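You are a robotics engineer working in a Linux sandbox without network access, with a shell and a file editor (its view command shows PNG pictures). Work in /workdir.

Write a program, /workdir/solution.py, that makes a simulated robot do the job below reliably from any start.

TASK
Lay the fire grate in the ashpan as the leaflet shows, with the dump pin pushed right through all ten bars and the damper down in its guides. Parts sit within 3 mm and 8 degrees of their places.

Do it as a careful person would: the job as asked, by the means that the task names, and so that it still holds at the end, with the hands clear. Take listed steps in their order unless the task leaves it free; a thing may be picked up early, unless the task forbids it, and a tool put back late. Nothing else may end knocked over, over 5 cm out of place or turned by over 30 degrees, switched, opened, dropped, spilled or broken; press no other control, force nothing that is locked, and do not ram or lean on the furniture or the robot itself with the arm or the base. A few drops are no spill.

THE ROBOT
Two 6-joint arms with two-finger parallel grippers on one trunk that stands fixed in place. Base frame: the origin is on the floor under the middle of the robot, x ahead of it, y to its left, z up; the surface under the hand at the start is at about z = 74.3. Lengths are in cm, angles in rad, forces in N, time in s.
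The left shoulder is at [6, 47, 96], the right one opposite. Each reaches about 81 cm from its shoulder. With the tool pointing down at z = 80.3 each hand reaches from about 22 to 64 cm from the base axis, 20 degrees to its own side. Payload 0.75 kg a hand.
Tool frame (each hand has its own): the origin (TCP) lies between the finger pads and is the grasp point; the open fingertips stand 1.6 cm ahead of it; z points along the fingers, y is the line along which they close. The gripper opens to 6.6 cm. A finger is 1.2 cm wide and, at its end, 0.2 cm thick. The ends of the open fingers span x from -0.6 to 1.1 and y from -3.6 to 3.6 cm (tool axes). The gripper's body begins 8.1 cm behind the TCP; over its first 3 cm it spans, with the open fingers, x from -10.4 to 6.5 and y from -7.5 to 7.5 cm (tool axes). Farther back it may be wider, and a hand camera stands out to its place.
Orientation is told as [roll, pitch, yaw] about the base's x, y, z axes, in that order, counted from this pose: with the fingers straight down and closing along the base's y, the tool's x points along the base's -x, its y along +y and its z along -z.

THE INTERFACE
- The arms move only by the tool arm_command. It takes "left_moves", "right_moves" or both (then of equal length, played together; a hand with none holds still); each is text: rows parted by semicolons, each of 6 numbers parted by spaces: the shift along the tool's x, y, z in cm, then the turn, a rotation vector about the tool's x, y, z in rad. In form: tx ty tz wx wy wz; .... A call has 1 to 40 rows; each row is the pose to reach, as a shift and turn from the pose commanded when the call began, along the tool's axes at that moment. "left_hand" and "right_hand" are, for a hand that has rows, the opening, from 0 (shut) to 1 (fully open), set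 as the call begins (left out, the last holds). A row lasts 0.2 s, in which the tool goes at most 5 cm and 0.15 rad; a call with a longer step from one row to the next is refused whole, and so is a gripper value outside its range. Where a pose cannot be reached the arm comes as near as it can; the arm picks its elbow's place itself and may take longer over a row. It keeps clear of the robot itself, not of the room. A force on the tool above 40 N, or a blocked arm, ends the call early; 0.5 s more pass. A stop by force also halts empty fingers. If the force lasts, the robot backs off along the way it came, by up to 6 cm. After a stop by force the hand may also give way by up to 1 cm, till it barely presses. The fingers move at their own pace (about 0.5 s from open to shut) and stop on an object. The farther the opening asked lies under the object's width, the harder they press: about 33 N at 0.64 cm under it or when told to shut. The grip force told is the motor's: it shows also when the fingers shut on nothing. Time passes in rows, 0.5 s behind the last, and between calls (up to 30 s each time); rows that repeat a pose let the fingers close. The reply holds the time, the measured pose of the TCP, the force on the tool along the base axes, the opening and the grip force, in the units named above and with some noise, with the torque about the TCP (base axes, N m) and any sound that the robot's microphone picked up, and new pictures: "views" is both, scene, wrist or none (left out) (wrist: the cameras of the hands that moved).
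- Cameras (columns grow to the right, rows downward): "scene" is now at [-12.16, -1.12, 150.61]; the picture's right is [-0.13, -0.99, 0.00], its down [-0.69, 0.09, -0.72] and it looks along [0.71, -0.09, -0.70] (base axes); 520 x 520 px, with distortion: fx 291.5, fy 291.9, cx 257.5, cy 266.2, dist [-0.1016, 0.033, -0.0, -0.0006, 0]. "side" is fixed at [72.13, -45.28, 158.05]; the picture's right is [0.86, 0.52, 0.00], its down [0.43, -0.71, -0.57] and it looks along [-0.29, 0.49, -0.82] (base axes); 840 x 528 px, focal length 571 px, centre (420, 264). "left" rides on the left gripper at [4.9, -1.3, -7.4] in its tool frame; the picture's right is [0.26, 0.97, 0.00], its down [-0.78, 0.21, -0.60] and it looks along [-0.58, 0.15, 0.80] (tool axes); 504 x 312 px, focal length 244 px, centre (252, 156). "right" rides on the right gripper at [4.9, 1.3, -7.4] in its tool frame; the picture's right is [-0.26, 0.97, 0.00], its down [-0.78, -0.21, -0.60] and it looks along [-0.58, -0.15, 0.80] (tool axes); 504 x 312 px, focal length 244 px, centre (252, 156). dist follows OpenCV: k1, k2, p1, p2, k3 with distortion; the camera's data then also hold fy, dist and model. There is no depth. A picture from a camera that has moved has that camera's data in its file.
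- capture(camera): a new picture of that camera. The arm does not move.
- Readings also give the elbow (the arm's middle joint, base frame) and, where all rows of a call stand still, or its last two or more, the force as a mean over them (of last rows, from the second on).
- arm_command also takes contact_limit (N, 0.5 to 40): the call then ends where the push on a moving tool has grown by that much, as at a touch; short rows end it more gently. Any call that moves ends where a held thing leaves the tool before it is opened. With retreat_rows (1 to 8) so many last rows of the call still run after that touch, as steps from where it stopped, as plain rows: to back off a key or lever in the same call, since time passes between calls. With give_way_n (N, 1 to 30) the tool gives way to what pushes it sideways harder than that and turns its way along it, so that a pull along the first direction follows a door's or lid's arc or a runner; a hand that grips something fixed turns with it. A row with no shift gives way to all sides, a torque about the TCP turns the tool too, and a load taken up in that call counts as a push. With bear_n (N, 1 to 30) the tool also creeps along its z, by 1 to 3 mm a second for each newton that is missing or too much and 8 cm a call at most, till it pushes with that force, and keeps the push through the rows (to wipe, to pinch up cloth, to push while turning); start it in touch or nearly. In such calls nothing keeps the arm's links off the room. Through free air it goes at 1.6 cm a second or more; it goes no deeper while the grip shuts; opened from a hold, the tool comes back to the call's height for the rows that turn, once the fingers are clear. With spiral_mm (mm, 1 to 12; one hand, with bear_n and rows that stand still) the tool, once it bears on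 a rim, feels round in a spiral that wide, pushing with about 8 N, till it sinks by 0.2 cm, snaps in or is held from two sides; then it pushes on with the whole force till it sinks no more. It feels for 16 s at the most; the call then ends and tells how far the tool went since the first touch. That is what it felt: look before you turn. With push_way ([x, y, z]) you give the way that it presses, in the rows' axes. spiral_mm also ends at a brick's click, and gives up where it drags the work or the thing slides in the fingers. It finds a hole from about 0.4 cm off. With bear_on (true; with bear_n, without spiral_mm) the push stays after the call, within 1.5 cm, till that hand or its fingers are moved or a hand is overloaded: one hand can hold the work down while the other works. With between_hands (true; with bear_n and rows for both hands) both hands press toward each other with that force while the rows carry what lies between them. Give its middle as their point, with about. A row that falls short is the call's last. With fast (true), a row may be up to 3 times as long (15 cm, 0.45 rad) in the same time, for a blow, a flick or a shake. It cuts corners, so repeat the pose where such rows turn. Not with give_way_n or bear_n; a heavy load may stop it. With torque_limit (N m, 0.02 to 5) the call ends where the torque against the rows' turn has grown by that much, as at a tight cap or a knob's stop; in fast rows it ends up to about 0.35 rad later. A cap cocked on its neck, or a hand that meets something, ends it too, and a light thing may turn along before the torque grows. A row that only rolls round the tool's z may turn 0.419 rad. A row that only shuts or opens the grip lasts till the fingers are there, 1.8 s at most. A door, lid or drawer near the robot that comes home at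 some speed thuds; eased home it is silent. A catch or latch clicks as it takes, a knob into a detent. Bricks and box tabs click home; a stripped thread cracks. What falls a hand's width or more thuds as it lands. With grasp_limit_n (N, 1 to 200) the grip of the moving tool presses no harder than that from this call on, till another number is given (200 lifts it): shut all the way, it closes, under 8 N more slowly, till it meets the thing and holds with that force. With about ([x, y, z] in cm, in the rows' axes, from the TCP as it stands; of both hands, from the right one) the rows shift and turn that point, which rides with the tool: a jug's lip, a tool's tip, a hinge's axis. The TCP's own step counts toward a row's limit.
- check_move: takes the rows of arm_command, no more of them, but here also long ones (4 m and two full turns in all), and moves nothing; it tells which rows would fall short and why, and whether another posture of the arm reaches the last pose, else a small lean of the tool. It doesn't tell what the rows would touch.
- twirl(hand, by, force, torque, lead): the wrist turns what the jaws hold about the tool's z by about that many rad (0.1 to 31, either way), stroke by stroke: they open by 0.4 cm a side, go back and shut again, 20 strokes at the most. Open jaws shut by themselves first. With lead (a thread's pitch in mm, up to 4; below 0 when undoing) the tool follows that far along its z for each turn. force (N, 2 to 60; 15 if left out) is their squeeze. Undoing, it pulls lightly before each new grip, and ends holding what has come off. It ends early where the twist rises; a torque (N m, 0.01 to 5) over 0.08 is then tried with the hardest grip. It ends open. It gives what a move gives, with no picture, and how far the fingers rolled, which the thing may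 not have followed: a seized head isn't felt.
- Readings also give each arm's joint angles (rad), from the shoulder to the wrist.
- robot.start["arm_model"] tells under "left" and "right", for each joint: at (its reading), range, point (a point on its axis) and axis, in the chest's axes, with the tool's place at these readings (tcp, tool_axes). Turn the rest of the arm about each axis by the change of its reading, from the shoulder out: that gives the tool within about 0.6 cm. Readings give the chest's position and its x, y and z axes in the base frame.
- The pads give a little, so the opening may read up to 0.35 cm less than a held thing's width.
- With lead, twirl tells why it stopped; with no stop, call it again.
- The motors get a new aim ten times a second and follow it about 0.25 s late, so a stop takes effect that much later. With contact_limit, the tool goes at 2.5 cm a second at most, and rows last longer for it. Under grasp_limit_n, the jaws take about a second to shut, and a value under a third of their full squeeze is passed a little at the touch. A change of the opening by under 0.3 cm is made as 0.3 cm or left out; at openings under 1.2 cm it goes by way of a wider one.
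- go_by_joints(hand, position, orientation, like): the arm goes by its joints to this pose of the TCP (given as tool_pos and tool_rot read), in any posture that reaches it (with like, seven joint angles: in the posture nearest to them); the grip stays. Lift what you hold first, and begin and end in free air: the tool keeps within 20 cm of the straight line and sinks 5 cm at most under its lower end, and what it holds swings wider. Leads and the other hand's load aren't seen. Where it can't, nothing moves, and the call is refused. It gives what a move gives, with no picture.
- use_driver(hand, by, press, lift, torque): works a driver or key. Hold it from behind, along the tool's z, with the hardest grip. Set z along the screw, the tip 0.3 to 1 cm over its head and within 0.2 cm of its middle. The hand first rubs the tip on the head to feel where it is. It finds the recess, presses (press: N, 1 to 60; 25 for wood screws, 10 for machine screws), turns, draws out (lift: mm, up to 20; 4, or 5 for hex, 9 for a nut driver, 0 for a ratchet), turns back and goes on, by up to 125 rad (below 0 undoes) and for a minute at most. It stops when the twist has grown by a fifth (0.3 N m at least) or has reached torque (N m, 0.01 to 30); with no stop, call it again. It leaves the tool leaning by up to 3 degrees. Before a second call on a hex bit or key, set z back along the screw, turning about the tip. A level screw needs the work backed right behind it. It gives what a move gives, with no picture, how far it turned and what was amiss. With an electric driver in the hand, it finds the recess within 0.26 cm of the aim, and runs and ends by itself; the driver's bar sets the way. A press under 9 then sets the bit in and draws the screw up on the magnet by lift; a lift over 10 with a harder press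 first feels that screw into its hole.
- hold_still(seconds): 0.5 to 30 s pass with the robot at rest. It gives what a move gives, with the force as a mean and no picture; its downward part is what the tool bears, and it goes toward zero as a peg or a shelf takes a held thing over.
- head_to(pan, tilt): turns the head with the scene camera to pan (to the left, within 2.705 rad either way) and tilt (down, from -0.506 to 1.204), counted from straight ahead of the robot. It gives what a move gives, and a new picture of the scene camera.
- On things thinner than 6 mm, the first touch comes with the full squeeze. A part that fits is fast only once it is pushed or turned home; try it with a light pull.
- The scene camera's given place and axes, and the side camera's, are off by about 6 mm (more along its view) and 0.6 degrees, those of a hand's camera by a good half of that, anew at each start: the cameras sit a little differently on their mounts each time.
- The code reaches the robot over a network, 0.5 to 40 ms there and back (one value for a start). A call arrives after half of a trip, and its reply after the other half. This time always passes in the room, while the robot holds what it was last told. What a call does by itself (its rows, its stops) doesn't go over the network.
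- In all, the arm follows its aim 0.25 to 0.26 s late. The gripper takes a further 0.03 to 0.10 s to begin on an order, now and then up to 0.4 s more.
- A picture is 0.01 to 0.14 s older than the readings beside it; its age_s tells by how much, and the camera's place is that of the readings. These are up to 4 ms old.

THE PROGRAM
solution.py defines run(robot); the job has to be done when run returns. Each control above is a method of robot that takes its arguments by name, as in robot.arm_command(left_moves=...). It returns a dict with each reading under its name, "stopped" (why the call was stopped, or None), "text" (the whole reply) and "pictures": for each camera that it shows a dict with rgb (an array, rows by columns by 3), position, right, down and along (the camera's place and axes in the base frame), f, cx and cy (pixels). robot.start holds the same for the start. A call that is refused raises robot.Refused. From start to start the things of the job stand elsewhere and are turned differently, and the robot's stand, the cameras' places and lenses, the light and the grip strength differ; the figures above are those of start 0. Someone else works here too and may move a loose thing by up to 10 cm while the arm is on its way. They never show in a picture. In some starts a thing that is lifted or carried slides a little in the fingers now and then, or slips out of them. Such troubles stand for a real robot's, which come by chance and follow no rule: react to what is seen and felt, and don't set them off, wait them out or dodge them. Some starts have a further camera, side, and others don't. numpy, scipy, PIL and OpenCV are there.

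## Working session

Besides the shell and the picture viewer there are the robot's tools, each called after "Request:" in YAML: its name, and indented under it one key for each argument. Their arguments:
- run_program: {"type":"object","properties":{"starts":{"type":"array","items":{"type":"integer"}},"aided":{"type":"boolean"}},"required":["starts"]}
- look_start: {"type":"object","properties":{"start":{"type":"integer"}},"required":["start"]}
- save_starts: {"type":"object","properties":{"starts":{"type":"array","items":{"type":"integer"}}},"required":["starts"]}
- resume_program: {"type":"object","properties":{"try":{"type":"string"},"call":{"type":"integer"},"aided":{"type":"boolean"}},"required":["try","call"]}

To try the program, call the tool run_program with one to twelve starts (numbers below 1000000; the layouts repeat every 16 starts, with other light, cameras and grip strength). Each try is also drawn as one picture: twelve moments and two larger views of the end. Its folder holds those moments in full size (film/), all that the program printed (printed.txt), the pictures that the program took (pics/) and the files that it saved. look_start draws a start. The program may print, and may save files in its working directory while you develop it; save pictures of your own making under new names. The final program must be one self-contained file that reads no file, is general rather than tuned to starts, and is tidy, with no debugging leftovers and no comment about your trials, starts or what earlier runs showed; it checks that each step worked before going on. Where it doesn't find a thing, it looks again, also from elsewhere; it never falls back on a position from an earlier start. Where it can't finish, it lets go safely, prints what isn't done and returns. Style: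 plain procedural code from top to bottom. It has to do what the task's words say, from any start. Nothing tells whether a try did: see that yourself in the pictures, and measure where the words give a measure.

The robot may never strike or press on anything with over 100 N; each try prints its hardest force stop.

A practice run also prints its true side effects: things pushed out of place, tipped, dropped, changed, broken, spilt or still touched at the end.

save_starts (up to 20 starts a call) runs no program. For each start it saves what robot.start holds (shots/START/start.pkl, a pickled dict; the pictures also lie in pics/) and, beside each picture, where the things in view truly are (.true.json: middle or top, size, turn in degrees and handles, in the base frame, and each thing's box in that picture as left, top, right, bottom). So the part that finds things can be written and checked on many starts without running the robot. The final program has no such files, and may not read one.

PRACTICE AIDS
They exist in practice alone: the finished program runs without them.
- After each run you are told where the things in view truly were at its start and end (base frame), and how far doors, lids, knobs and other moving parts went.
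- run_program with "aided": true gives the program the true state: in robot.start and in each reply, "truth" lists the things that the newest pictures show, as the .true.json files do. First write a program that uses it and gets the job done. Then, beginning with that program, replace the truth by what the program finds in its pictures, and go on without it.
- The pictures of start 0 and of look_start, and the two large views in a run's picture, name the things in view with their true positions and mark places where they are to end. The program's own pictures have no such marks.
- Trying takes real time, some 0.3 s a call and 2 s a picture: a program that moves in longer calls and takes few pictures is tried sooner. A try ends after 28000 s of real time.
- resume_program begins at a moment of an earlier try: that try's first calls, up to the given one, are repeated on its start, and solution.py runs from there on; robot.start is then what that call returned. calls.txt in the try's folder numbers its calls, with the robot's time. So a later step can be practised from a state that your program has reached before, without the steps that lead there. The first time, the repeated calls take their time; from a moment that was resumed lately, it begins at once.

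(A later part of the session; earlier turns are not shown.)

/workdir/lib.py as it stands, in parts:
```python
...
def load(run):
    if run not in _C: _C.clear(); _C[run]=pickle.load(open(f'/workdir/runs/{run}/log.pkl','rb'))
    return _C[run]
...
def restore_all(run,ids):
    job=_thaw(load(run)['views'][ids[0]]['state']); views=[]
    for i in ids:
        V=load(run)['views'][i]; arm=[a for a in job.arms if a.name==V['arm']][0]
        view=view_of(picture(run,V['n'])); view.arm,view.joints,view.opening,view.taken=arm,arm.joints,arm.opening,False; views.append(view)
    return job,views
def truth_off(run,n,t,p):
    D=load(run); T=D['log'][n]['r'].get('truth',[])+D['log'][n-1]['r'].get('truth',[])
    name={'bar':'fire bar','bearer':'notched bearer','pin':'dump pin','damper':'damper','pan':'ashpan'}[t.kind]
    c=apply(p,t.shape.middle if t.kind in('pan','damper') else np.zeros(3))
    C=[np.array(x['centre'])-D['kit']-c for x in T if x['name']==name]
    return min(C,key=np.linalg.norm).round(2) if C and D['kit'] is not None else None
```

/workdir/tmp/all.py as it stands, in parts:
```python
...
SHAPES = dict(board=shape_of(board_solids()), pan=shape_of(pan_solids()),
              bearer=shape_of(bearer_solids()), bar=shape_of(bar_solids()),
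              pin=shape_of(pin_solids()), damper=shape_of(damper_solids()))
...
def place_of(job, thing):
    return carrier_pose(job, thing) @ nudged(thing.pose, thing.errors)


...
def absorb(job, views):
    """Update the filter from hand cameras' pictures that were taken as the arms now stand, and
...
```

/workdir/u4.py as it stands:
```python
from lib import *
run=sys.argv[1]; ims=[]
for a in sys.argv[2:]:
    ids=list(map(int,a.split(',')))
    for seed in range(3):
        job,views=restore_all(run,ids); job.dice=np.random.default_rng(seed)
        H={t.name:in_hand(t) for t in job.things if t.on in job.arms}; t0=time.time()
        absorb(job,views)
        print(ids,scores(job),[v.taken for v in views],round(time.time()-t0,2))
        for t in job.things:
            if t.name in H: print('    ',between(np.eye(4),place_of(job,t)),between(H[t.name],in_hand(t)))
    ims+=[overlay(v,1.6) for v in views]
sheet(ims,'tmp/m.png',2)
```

View /workdir/tmp/m1.png

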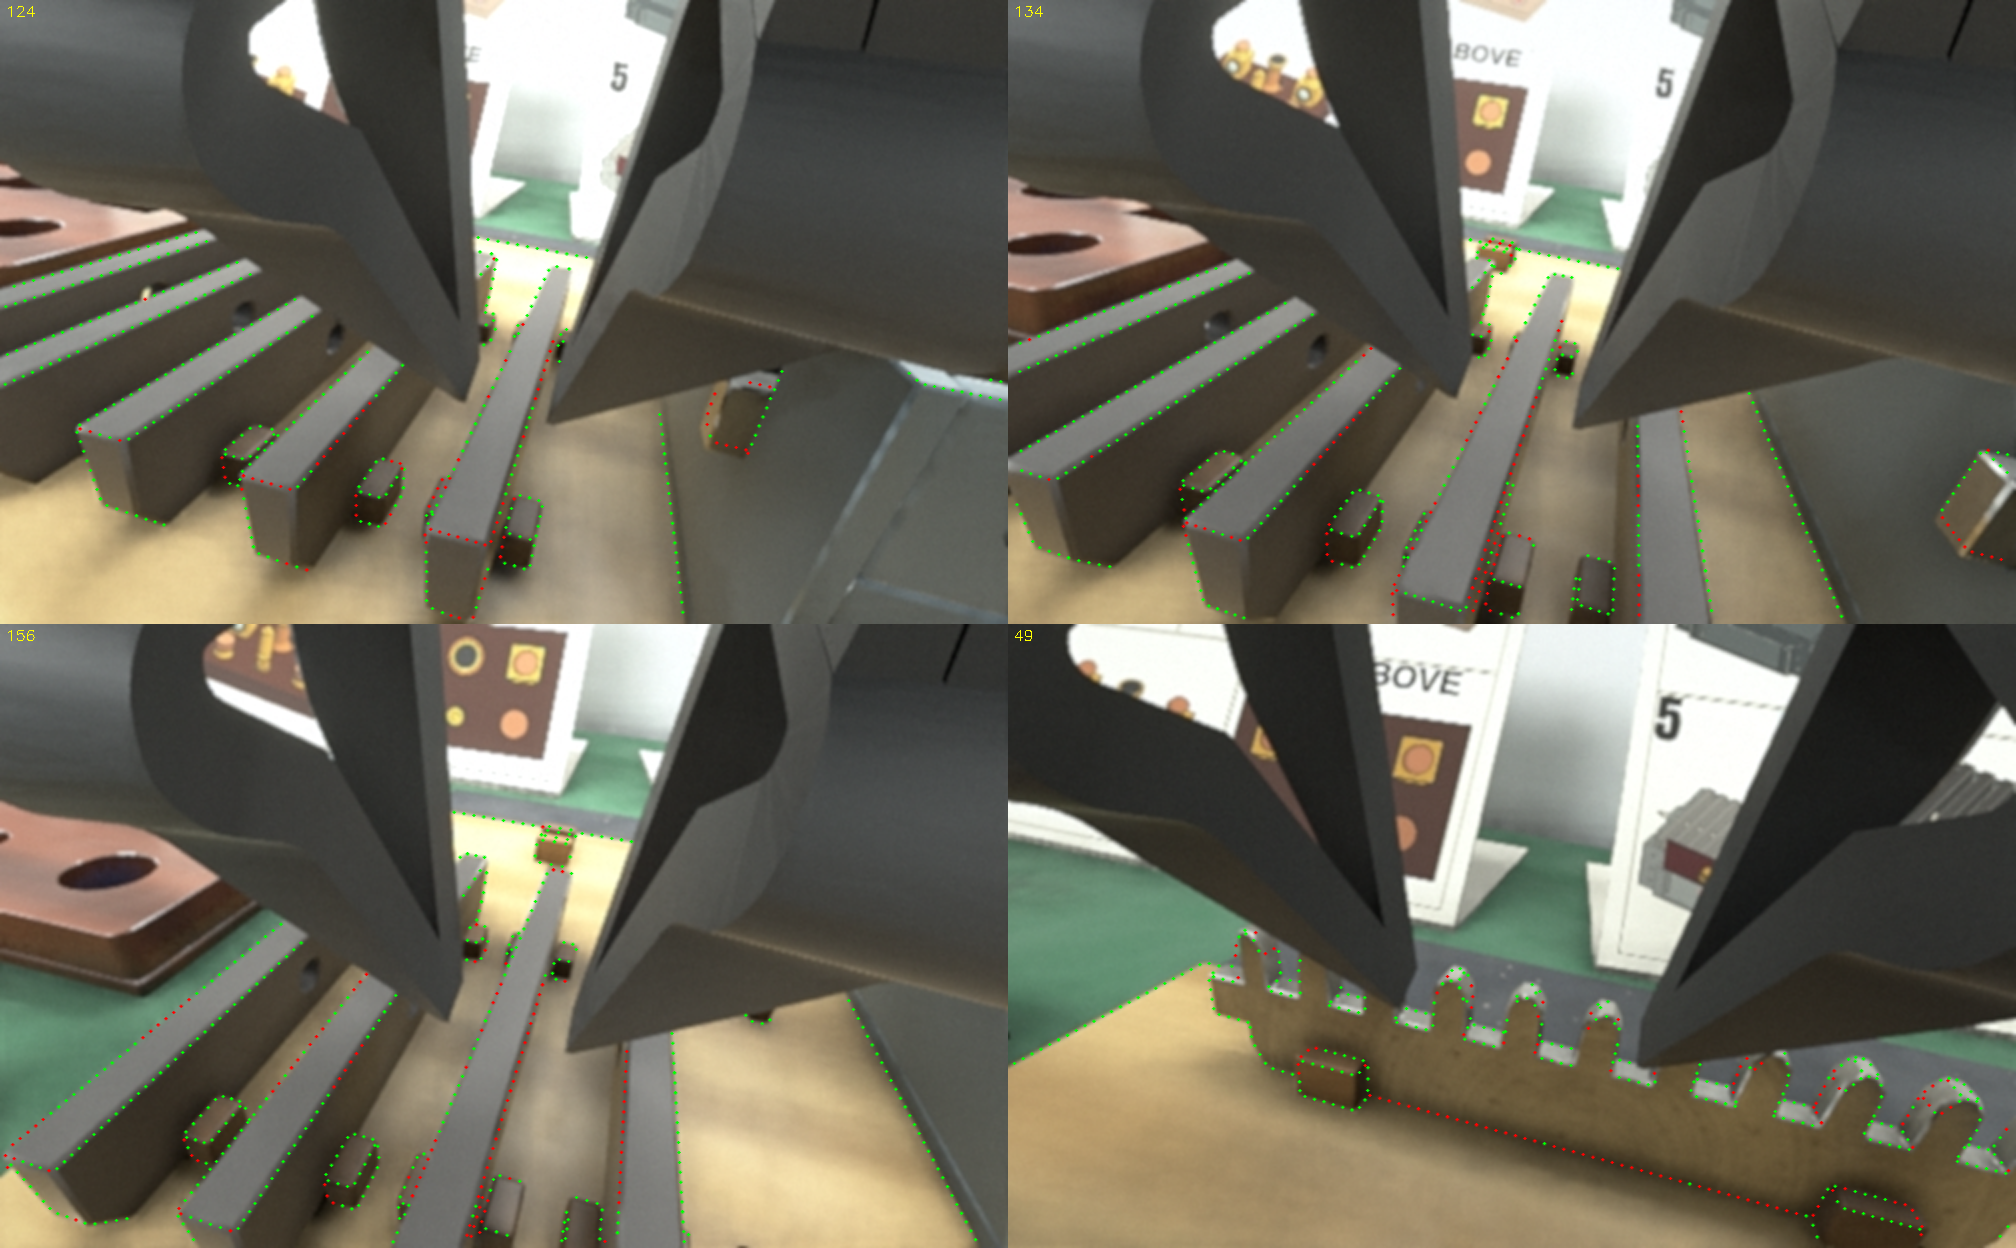

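View /workdir/tmp/m2.png

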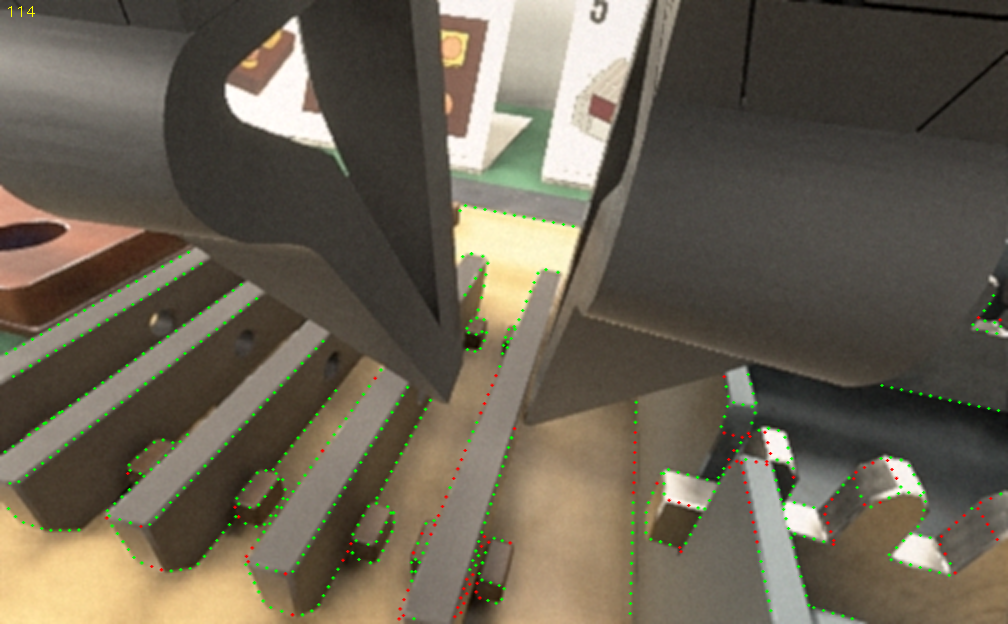

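```bash
cd /workdir; cat > v2.py <<'E'
from lib import *
# dev: re-absorb a sample of logged views and tell shares and errors against the truth
S=[];E=[];t0=time.time()
for run,step in [a.split(':') for a in sys.argv[1:]]:
    D=load(run); groups=sorted({tuple(V['group']) for V in D['views']})[30::int(step)]
    for g in groups:
        job,views=restore_all(run,list(g)); absorb(job,views)
        for t in job.things:
            if t.shown>=30: S.append((t.kind,t.share))
            if t.on in job.arms:
                e=truth_off(run,D['views'][g[0]]['at'],t,place_of(job,t))
                if e is not None and t.share>0.5: E.append(e)
for k in SHAPES:
    s=np.array([b for a,b in S if a==k])
    if len(s): print(k,len(s),s.mean().round(3),np.percentile(s,[1,5,25]).round(2))
print(len(E),np.sqrt((np.array(E)**2).mean(0)),round(time.time()-t0))
E
python v2.py 020_start2:2 020_start1:4 020_start4:4; python u4.py 020_start2 124 134 156 | awk 'NR%3==1'
```

```text
[124] 0:97/45 !8:49/83 9:72/65 10:95/69 11:98/53 12:100/42 [np.True_] 0.7
[134] 0:100/25 2:62/24 8:73/41 9:50/94 10:79/82 11:97/79 12:97/49 [np.True_] 0.31
[156] 0:100/28 9:50/52 !10:42/87 11:77/84 12:81/91 [np.True_] 0.83Traceback (most recent call last):
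  File "/workdir/v2.py", line 11, in <module>
    e=truth_off(run,D['views'][g[0]]['at'],t,place_of(job,t))
  File "/workdir/lib.py", line 41, in truth_off
    C=[np.array(x['centre'])-D['kit']-c for x in T if x['name']==name]
       ~~~~~~~~~~~~~~~~~~~~~^~~~~~~~~
TypeError: unsupported operand type(s) for -: 'float' and 'NoneType'
```

```bash
cd /workdir; wc -l src/*.py; cat build.sh; ls
```

```text
   75 src/a_math.py
  163 src/b_shapes.py
  221 src/c_arms.py
  392 src/d_vision.py
   72 src/e_setup.py
  158 src/f_clear.py
  246 src/fb_find.py
  245 src/g_grips.py
  257 src/h_skills.py
  204 src/z_run.py
 2033 total
#!/bin/sh
cd /workdir; cat src/*.py > solution.py
[ "$1" = final ] || cat devtail.py >> solution.py
python -c "import ast;ast.parse(open('solution.py').read())"
build.sh
crop.py
dev1.py
dev10.py
dev2.py
dev3.py
dev4.py
dev5.py
dev6.py
dev7.py
dev8.py
dev9.py
dev_math.py
devfit.py
devmodel.py
devtail.py
ed.py
kin.py
lib.py
mont.py
mont2.py
pics
prog2.py
prog3.py
prog4.py
prog5.py
resume.py
rp.py
runs
shots
solution.py
src
start0
sv.py
t1.py
t2.py
t3.py
t4.py
t5.py
t6.py
t7.py
t8.py
t9.py
ta.py
tb.py
tf.py
tg.py
th.py
tmp
u1.py
u2.py
u3.py
u4.py
u5.py
up.py
v1.py
v2.py
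v4
```

```bash
cd /workdir; cat src/a_math.py src/b_shapes.py
```

```text
"""Lay the fire grate: two bearers, ten bars, the dump pin and the damper.

Every part has a model of convex solids. The hand cameras fit the models' edges to their
pictures, and one Kalman filter keeps the parts' places and the arms' errors. Places are told
in the kit's frame: from the middle of the board's top, x away from the robot, y left, z up.
"""
from itertools import product
from types import SimpleNamespace as Record

import cv2
import numpy as np
from scipy.linalg import block_diag
from scipy.spatial import ConvexHull
from scipy.spatial.transform import Rotation

# ---------------------------------------------------------------- poses (4 x 4, cm and rad)

X, Y, Z = np.eye(3)
BOTH = (-1, 1)


def turn(vector):
    return cv2.Rodrigues(np.array(vector, float))[0]


def turn_of(matrix):
    return Rotation.from_matrix(matrix).as_rotvec()


def pose(place=(0, 0, 0), axes=np.eye(3)):
    result = np.eye(4)
    result[:3, :3], result[:3, 3] = axes, place
    return result


def turned(vector):
    return pose(axes=turn(vector))


def inverse(a):
    return pose(-a[:3, :3].T @ a[:3, 3], a[:3, :3].T)


def apply(a, points):
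    return np.asarray(points, float) @ a[:3, :3].T + a[:3, 3]


def nudged(a, step):
    """The pose shifted, and turned about its own origin, along the outer axes."""
    return pose(a[:3, 3] + step[:3], turn(step[3:]) @ a[:3, :3])


def between(a, b):
    """The step that nudges pose a to pose b."""
    return np.r_[b[:3, 3] - a[:3, 3], turn_of(b[:3, :3] @ a[:3, :3].T)]


def raised(a, height):
    return pose(Z * height) @ a


def unit(v):
    return v / np.maximum(np.linalg.norm(v, axis=-1, keepdims=True), 1e-9)


def twists(point, axes=np.eye(3)):
    """What shifts along these axes, and turns about them through the point, do at the origin."""
    return np.block([[axes, np.cross(point, axes.T).T], [np.zeros((3, 3)), axes]])


def spread(shift, angle):
    """The covariance of a nudge with these standard deviations."""
    return np.diag(np.r_[np.ones(3) * shift, np.ones(3) * angle] ** 2)


# ---------------------------------------------------------------- shapes

# Rough colours of upward and of upright faces. They only tell which way an edge's contrast goes.
COLOURS = dict(
    board=((215, 185, 138), (130, 105, 70)), holder=((128, 104, 80), (76, 57, 38)),
    pan=((115, 124, 126), (60, 66, 65)), bar=((122, 120, 115), (66, 60, 53)),
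    bearer=((215, 215, 205), (105, 96, 80)), pin=((200, 200, 192), (200, 200, 192)),
    brass=((195, 150, 55), (195, 150, 55)), red=((165, 48, 40), (98, 26, 24)),
    robot=((60, 62, 62), (60, 62, 62)), mat=((98, 100, 104), (98, 100, 104)),
    table=((80, 118, 90), (80, 118, 90)), unknown=((115, 118, 115), (115, 118, 115)))
STUFF = {name: number for number, name in enumerate(COLOURS)}
PALETTE = np.array(list(COLOURS.values()), float)


def solid(points, stuff):
    """The convex hull of the points. An edge is its two ends and its two faces' normals."""
    hull = ConvexHull(np.array(points, float))
    corners = hull.points[hull.vertices]
    planes = hull.equations[np.unique(hull.equations.round(3) + 0.0, axis=0, return_index=True)[1]]
    on = np.abs(corners @ planes[:, :3].T + planes[:, 3]) < 2e-3
    edges = [(corners[i], corners[j], *planes[on[i] & on[j], :3][:2])
             for i in range(len(corners)) for j in range(i) if (on[i] & on[j]).sum() >= 2]
    return Record(corners=corners, planes=planes, edges=np.array(edges), stuff=STUFF[stuff])


def box(xs, ys, zs, stuff):
    return solid(list(product(xs, ys, zs)), stuff)


def plate_yz(xs, outline, stuff):
    return solid([(x, y, z) for x in xs for y, z in outline], stuff)


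def plate_xz(ys, outline, stuff):
    return solid([(x, y, z) for y in ys for x, z in outline], stuff)


def mirrored(outline, middle=0.0):
    return [(middle + side * across, up) for side in BOTH for across, up in outline]


def rod(axis, rings, stuff, through=(0, 0, 0)):
    round_it = [np.cos(a) * np.roll(axis, 1) + np.sin(a) * np.roll(axis, 2)
                for a in np.arange(12) * np.pi / 6]
    return solid([through + axis * along + radius * way
                  for along, radius in rings for way in round_it], stuff)


def shape_of(solids, spacing=0.4):
    def stacked(arrays):
        most = max(map(len, arrays))
        return np.array([np.vstack([a, np.repeat(a[:1], most - len(a), 0)]) for a in arrays])

    edges = np.vstack([s.edges for s in solids])
    corners = stacked([s.corners for s in solids])
    dots = np.vstack([np.linspace(a, b, 2 + int(np.linalg.norm(b - a) / spacing))
                      for a, b in edges[:, :2]])
    return Record(planes=stacked([s.planes for s in solids]), corners=corners, edges=edges,
                  low=corners.min(1), high=corners.max(1), dots=np.unique(dots.round(3), axis=0),
                  middle=(dots.max(0) + dots.min(0)) / 2, half=(dots.max(0) - dots.min(0)) / 2,
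                  stuff=np.array([s.stuff for s in solids]))


NOTCH_PITCH = 1.66
BAR_HOLDERS = [side * (12.8 + 2.9 * k) for side in BOTH for k in range(5)]


def board_solids():
    solids = [box((-16, 16), (-27, 27), (-1.2, 0), "board")]
    for end, side in product(BOTH, BOTH):
        solids += [box((3.52 * end, 4.48 * end), (y + 0.46 * side, y + 1.02 * side), (0, 0.76),
                       "holder") for y in BAR_HOLDERS]
        solids += [box((12.5 + 0.33 * side, 12.5 + 0.87 * side), (y + 5.24 * end, y + 6.76 * end),
                       (0, 1.08), "holder") for y in (-13.5, 13.5)]
        solids.append(box((-11.55 + 0.19 * side, -11.55 + 0.77 * side),
                          (-15 + 3.23 * end, -15 + 4.77 * end), (0, 1.6), "holder"))
        solids.append(box((-12.6 + 0.34 * side, -12.6 + 0.95 * side),
                          (12.75 + 5.68 * end, 12.75 + 6.82 * end), (0, 2), "holder"))
    return solids + [box((-12.94, -12.26), (y - 0.57, y + 0.57), (0, 1.45), "holder")
                     for y in (6.5, 19)]


def pan_solids():
    solids = [box((-6.75, 6.75), (-9, 9), (0, 0.5), "pan"),
              box((-7.5, -6.75), (-6.08, 6.08), (0, 0.5), "pan"),
              box((6.36, 6.75), (-8.6, 8.6), (0.5, 6.18), "pan"),
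              box((-6.75, -6.36), (-8.6, 8.6), (4.05, 6.18), "pan")]
    for end in BOTH:
        wall = (8.6 * end, 9 * end)
        solids += [box((-6.75, -6.36), (5.3 * end, 8.6 * end), (0.5, 4.05), "pan"),
                   box((-6.75, 6.75), wall, (0.5, 3.45), "pan"),
                   plate_xz(wall, mirrored([(3.64, 3.45), (3.64, 5.7), (3.46, 6.18)]), "pan"),
                   plate_xz(wall, mirrored([(1.4, 6.18), (1.4, 6.65), (1.05, 7)]), "pan"),
                   box((-7.5, -6.75), (6.08 * end, 6.6 * end), (0, 4.35), "pan"),
                   box((-7.5, -7.2), (5.42 * end, 6.08 * end), (0.5, 4), "pan")]
        corner = [(4.38, 3.45), (4.38, 5.7), (4.56, 6.18), (6.75, 6.18), (6.75, 3.45)]
        solids += [plate_xz(wall, [(side * x, z) for x, z in corner], "pan") for side in BOTH]
    return solids


def bearer_solids():
    faces = (-0.3, 0.3)
    tooth = [(0.35, 0.5), (0.35, 1.4), (0.14, 1.9)]
    return [plate_yz(faces, mirrored([(8.08, -1.9), (8.48, -1.18), (8.48, -0.6)]), "bearer"),
            box(faces, (-9.5, 9.5), (-0.6, 0.5), "bearer"),
            *[plate_yz(faces, mirrored(tooth, k * NOTCH_PITCH), "bearer") for k in range(-5, 6)]]


def bar_solids():
    return [solid([(x, side * (0.37 + z / 15), z) for side in BOTH
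                   for x, z in mirrored([(5.68, -1.2), (6.2, -0.36), (6.2, 1.2)])], "bar")]


def pin_solids():
    return [rod(Y, [(-10.9, 0.6), (-10.7, 0.8), (-9.2, 0.8)], "brass"),
            rod(Y, [(-9.2, 0.24), (9.3, 0.24), (10.9, 0.05)], "pin")]


def damper_solids():
    return [plate_yz((-0.15, 0.15), mirrored([(5.6, -2.2), (6, -1.7), (6, 2.2)]), "red"),
            rod(X, [(-0.7, 0.7), (-2.05, 0.7), (-2.25, 0.5)], "brass", 0.6 * Z),
            rod(X, [(-0.15, 0.35), (-0.7, 0.35)], "brass", 0.6 * Z)]


def finger_solids():
    """The finger on the tool's +y, shut."""
    def section(x, z):
        return [(x, 0.107 * (1.6 - z), z), (x, min(0.167 + 0.445 * (1.6 - z), 2.6), z)]

    wedge = [(x, 1.6 - d) for d in (0, 5.47, 6.9) for x in (0.78 + 0.2 * d, -0.22 - 0.369 * d)]
    root = [(1.8, -3.48), (2.58, -4.45), (2.73, -5.05), (2.1, -6.05), (2.1, -8), (-2, -8),
            (-2.75, -5.3)]
    return [solid([p for x, z in outline for p in section(x, z)], "robot")
            for outline in (wedge, root)]


def hand_solids(side):
    """Rail, wrist, hand camera and the block opposite it, with a little to spare."""
    return [box((-2.7, 2.9), (-7.9, 7.9), (-10.9, -7.8), "robot"),
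            box((-3.6, 3.6), (-3.6, 3.6), (-23, -10.9), "robot"),
            plate_xz((0.2 * side, 2.4 * side), [(2.9, -9.2), (2.9, -8.0), (5.4, -7.45), (6.8, -8.2),
                                                (5.8, -9.6)], "robot"),
            plate_xz((-2.5, 2.5), [(-3.6, -11.5), (-9.4, -9.9), (-10.8, -10.8), (-10.8, -12.6),
                                   (-7.4, -14.9), (-3.6, -13.8)], "robot")]


SHAPES = dict(board=shape_of(board_solids()), pan=shape_of(pan_solids()),
              bearer=shape_of(bearer_solids()), bar=shape_of(bar_solids()),
              pin=shape_of(pin_solids()), damper=shape_of(damper_solids()))
GROUND = shape_of([box((-17.5, 22), (-28, 28), (-1.5, -1.21), "mat"),
                   box((-19.5, 24), (-31, 31), (-4, -1.5), "table")], 1.0)
# Room that is left to what stands round the board, and to the robot's own stand.
SURROUNDINGS = shape_of([box((-19, 24), (30.3, 60), (-2, 6), "unknown"),
                         box((-19, 24), (-60, -29.5), (-2, 2), "unknown"),
                         box((23, 40), (-60, 60), (-2, 30), "unknown")], 2.0)
STAND = shape_of([box((-20, 18), (-62, 62), (60, 83), "robot")], 2.0)
FINGERS = {side: shape_of([solid(s.corners * (1, side, 1), "robot") for s in finger_solids()])
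           for side in BOTH}
HANDS = {side: shape_of(hand_solids(side), 1.0) for side in BOTH}
FOREARM = shape_of([box((-3.5, 3.5), (-3.5, 3.5), (-30, 2), "robot")], 2.0)
TIP = np.array([0.28, 0, 1.6])  # the middle of the fingertips in the tool's frame
```

```bash
cd /workdir; cat src/c_arms.py
```

```text
# ---------------------------------------------------------------- the arms

FULL_OPENING = 6.6
UPPER_ARM, UPPER_ARM_BEND = np.hypot(30, 6), np.arctan2(6, 30)
FOREARM_LENGTH, HAND_LENGTH = 30.0, 20.0
JOINTS = [0, 1, 3, 4, 5, 6]  # the readings that belong to real joints
FINGERS_DOWN = np.diag([-1.0, 1, -1])

# An arm's errors in the filter: joint offsets, the shoulder's place, the camera's place on the
# wrist, and a small rest that fades as the arm moves on.
BEND, SHOULDER, LENS, REST = (slice(k, k + 6) for k in (0, 6, 12, 18))
REST_SPREAD = spread(0.06, 0.0025)
SCATTER = np.array([0.8, 1.5, 2, 2, 2, 2]) * 1e-3  # how far a joint misses a small step


def forward(arm, joints):
    """The read tool pose in the shoulder's frame, each joint's twist, and the forearm's pose."""
    ways = [arm.side * Z, Y, Y, arm.side * Z, Y, arm.side * Z]
    links = [(0, 0, 0), (6, 0, 30), (0, 0, FOREARM_LENGTH), (0, 0, 0), (0, 0, 0),
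             (0, 0, HAND_LENGTH)]
    frame, frames, columns = np.eye(4), [], []
    for angle, way, link in zip(joints, ways, links):
        axis = frame[:3, :3] @ way
        columns.append(np.r_[np.cross(frame[:3, 3], axis), axis])
        frame = frame @ turned(way * angle) @ pose(link)
        frames.append(frame)
    return frame, np.array(columns).T, frames[2]


def backward(arm, tool):
    """The joint angles for a tool pose in the shoulder's frame, the arm stretched if too far."""
    wrist = tool[:3, 3] - tool[:3, 2] * HAND_LENGTH
    heading = np.arctan2(wrist[1], wrist[0])
    elbow = np.arccos(np.clip((wrist @ wrist - UPPER_ARM ** 2 - FOREARM_LENGTH ** 2)
                              / (2 * UPPER_ARM * FOREARM_LENGTH), -1, 1))
    lean = np.arctan2(np.hypot(*wrist[:2]), wrist[2]) - np.arctan2(
        FOREARM_LENGTH * np.sin(elbow), UPPER_ARM + FOREARM_LENGTH * np.cos(elbow))
    left = (turn(Z * heading) @ turn(Y * (lean + elbow))).T @ tool[:3, :3]
    return np.array([arm.side * heading, lean - UPPER_ARM_BEND, elbow + UPPER_ARM_BEND,
                     arm.side * np.arctan2(left[1, 2], left[0, 2]),
                     np.arccos(np.clip(left[2, 2], -1, 1)),
                     arm.side * np.arctan2(left[2, 1], -left[2, 0])])


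def wrist_frames(arm, joints):
    """The arm's shoulder and the frame that carries its camera, as they truly stand."""
    shoulder = nudged(arm.shoulder, arm.errors[SHOULDER])
    carrier = shoulder @ forward(arm, joints + arm.errors[BEND])[0]
    return shoulder, nudged(carrier, arm.errors[REST])


def camera_pose(arm, joints):
    return wrist_frames(arm, joints)[1] @ nudged(arm.mount, arm.errors[LENS])


def tool_pose(arm, joints=None):
    return camera_pose(arm, arm.joints if joints is None else joints) @ inverse(arm.mount)


def joints_for(arm, tool):
    """The readings at which the tool truly stands at this pose."""
    carrier = tool @ arm.mount @ inverse(nudged(arm.mount, arm.errors[LENS]))
    shoulder = nudged(arm.shoulder, arm.errors[SHOULDER])
    return backward(arm, inverse(shoulder) @ nudged(carrier, -arm.errors[REST])) - arm.errors[BEND]


def error_twists(arm, joints):
    """How each of the arm's errors moves its hand."""
    shoulder, carrier = wrist_frames(arm, joints)
    by_joint = twists(shoulder[:3, 3], shoulder[:3, :3]) @ forward(arm, joints + arm.errors[BEND])[1]
    return np.hstack([by_joint, twists(shoulder[:3, 3]),
                      twists(apply(carrier, arm.mount[:3, 3]), carrier[:3, :3]),
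                      twists(carrier[:3, 3])])


def strain(arm, tool):
    """0 for a comfortable pose, growing toward the arm's limits, inf beyond them."""
    joints = joints_for(arm, tool)
    stretch = np.minimum(joints, joints + arm.errors[BEND])[2] - UPPER_ARM_BEND
    room = (np.minimum(joints - arm.limits[:, 0], arm.limits[:, 1] - joints) * (1, 4, 1, 1, 1, 1)).min()
    if stretch < 0.3 or room < 0.12 or joints[4] < 0.2 or abs(joints[3]) > 2.6:
        return np.inf
    return max(0, 0.72 - stretch) * 6 + max(0, 0.45 - joints[4]) * 3 + max(0, 0.3 - room) * 3


def friction_band(arm):
    """How far each joint's command can change before the joint turns round."""
    reach = np.hypot(*forward(arm, arm.joints)[0][:2, 3])
    return np.array([4, 0.75 * reach, 14, 6, 8, 7]) * 1e-3


def take_readings(job, reply):
    for arm in job.arms:
        axes = Rotation.from_euler("xyz", reply[arm.name + "_tool_rot"]).as_matrix() @ FINGERS_DOWN
        arm.joints = backward(arm, pose(reply[arm.name + "_tool_pos"] - arm.root, axes))
        arm.opening = reply[arm.name + "_opening"]


def reset_command(job, arm):
    """Rows count from the commanded pose, so command one that is known. Needs free air."""
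    arm.trail = np.array([-2, -4, -10, -7, -9, -1]) * 1e-3 - friction_band(arm) * (0, 1, 0, 0, 0, 0)
    arm.command = arm.joints + arm.trail + friction_band(arm) / 2
    aim = forward(arm, arm.command)[0]
    angles = Rotation.from_matrix(aim[:3, :3] @ FINGERS_DOWN).as_euler("xyz")
    try:
        take_readings(job, job.robot.go_by_joints(
            hand=arm.name, position=(aim[:3, 3] + arm.root).tolist(), orientation=angles.tolist(),
            like=np.insert(arm.command, 2, 0).tolist()))
        arm.adrift = False
    except job.robot.Refused:
        arm.adrift = True


def send(job, arm, commands, opening=None):
    """Play commanded joint angles as rows. Gives why the call was cut short, or None."""
    origin, rows = inverse(forward(arm, arm.command)[0]), []
    for last, command in zip([arm.command] + commands, commands):
        count = rows_for(0.8 * between(forward(arm, last)[0], forward(arm, command)[0]), 3.0)
        rows += [between(np.eye(4), origin @ forward(arm, joints)[0])
                 for joints in np.linspace(last, command, count + 1)[1:]]
    order = {arm.name + "_moves": "; ".join(" ".join(f"{v:.5f}" for v in row) for row in rows)}
    if opening is not None:
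        order[arm.name + "_hand"] = float(np.clip(opening / FULL_OPENING, 0, 1))
    before = tool_pose(arm)
    reply = job.robot.arm_command(**order)
    take_readings(job, reply)
    fade_rest(job, arm, between(before, tool_pose(arm)))
    stop = reply["stopped"] or next((key for key in reply if "out of reach" in key), None)
    arm.command = commands[-1]
    for each in job.arms if stop else ():
        each.command, each.adrift = each.joints + each.trail + friction_band(each) / 2, True
    return stop


def follow(job, arm, path, opening=None):
    """Bring the readings along a path of joint angles, one a row. False if the arm was stopped.

    Friction holds a joint back, so its command has to lead it: by arm.trail while its angle
    falls, and by the friction band more while it grows. Every move measures that anew. In a
    stretched arm friction alone can read as the force limit, so there the move goes on. After
    any other stop the arm stays halted until it is freed.
    """
    stops = 0
    while len(path) and not arm.halted:
        start, band = arm.joints, friction_band(arm)
        lead, last, way = arm.command - start, start, np.zeros(6)
        commands = []
        for joints in path[:20]:
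            going = np.abs(joints - last) > SCATTER * 0.7
            way = np.where(going, np.sign(joints - last), way)
            last = np.where(going, joints, last)
            commands.append(last + np.where(way == 0, lead, arm.trail + band * (way > 0)))
        stop = send(job, arm, commands + commands[-1:] * 2, opening)
        if stop:
            stops += 1
            arm.halted = "force" not in stop or arm.joints[2] > 1.4 or stops > 8
            path = path[np.linalg.norm(path[:20] - arm.joints, axis=1).argmin():]
            continue
        lead, band = arm.command - arm.joints, friction_band(arm)
        went = (arm.joints - start) * np.sign(last - start) > 3e-3
        slid = np.where(went & (way != 0), lead - band * (way > 0), arm.trail)
        arm.trail, path = np.clip(slid, lead - band, lead), path[20:]
    return not arm.halted


def rows_for(step, pace):
    """How many rows a nudge takes, at about pace cm a row."""
    return int(np.ceil(max(np.linalg.norm(step[:3]) / pace, np.linalg.norm(step[3:]) / 0.1, 1)))


def glide(job, arm, goal, pace=0.5, opening=None):
    """Move the tool straight to the goal."""
    start = tool_pose(arm)
    step = between(start, goal)
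    count = rows_for(step, pace)
    path = [joints_for(arm, nudged(start, step * (k + 1) / count)) for k in range(count)]
    return follow(job, arm, path, opening)


def miss(arm, goal, point=TIP):
    """The nudge, about a point of the tool's frame, that the tool still lacks."""
    return between(tool_pose(arm) @ pose(point), goal @ pose(point))


def settle(job, arm, goal, frame, tolerance, tries=6):
    """Creep until a frame that rides on the tool stands at the goal, within tolerances along the
    goal's axes. Each step uses only the joints that will gain more than they scatter."""
    scale = np.kron(np.eye(2), goal[:3, :3].T) / np.array(tolerance)[:, None]
    for left in range(tries, -1, -1):
        here = tool_pose(arm) @ frame
        lack = scale @ between(here, goal)
        if np.abs(lack).max() < 1 or not left:
            break
        effect = scale @ twists(-here[:3, 3]) @ error_twists(arm, arm.joints)[:, BEND]
        ahead = arm.command - arm.joints - arm.trail
        best = np.inf, None
        for used in list(product((0, 1), repeat=6))[1:]:
            some = effect * used
            step = np.linalg.solve(some.T @ some + 400 * np.eye(6), some.T @ lack)
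            slack = np.where(step > 0, friction_band(arm) - ahead, ahead).clip(0)
            scatter = SCATTER + slack * (0.2, 0.08, 0.25, 0.25, 0.3, 0.25)
            left_over = np.sum((lack - some @ step) ** 2) + np.sum((some * scatter) ** 2)
            best = min(best, (left_over, step), key=lambda pair: pair[0])
        count = int(np.ceil(np.abs(best[1]).max() / 0.03))
        if not follow(job, arm, [arm.joints + best[1] * (k + 1) / count for k in range(count)]):
            return False
    return np.abs(lack).max() < 1.5


def relax(job, arm, trail):
    """Take back the lead that the command has built up against something in the way."""
    arm.trail = trail
    send(job, arm, [arm.joints + trail + friction_band(arm) / 2] * 3)


def set_opening(job, arm, opening):
    for _ in range(3):
        if not send(job, arm, [arm.command] * 4, opening):
            break
```

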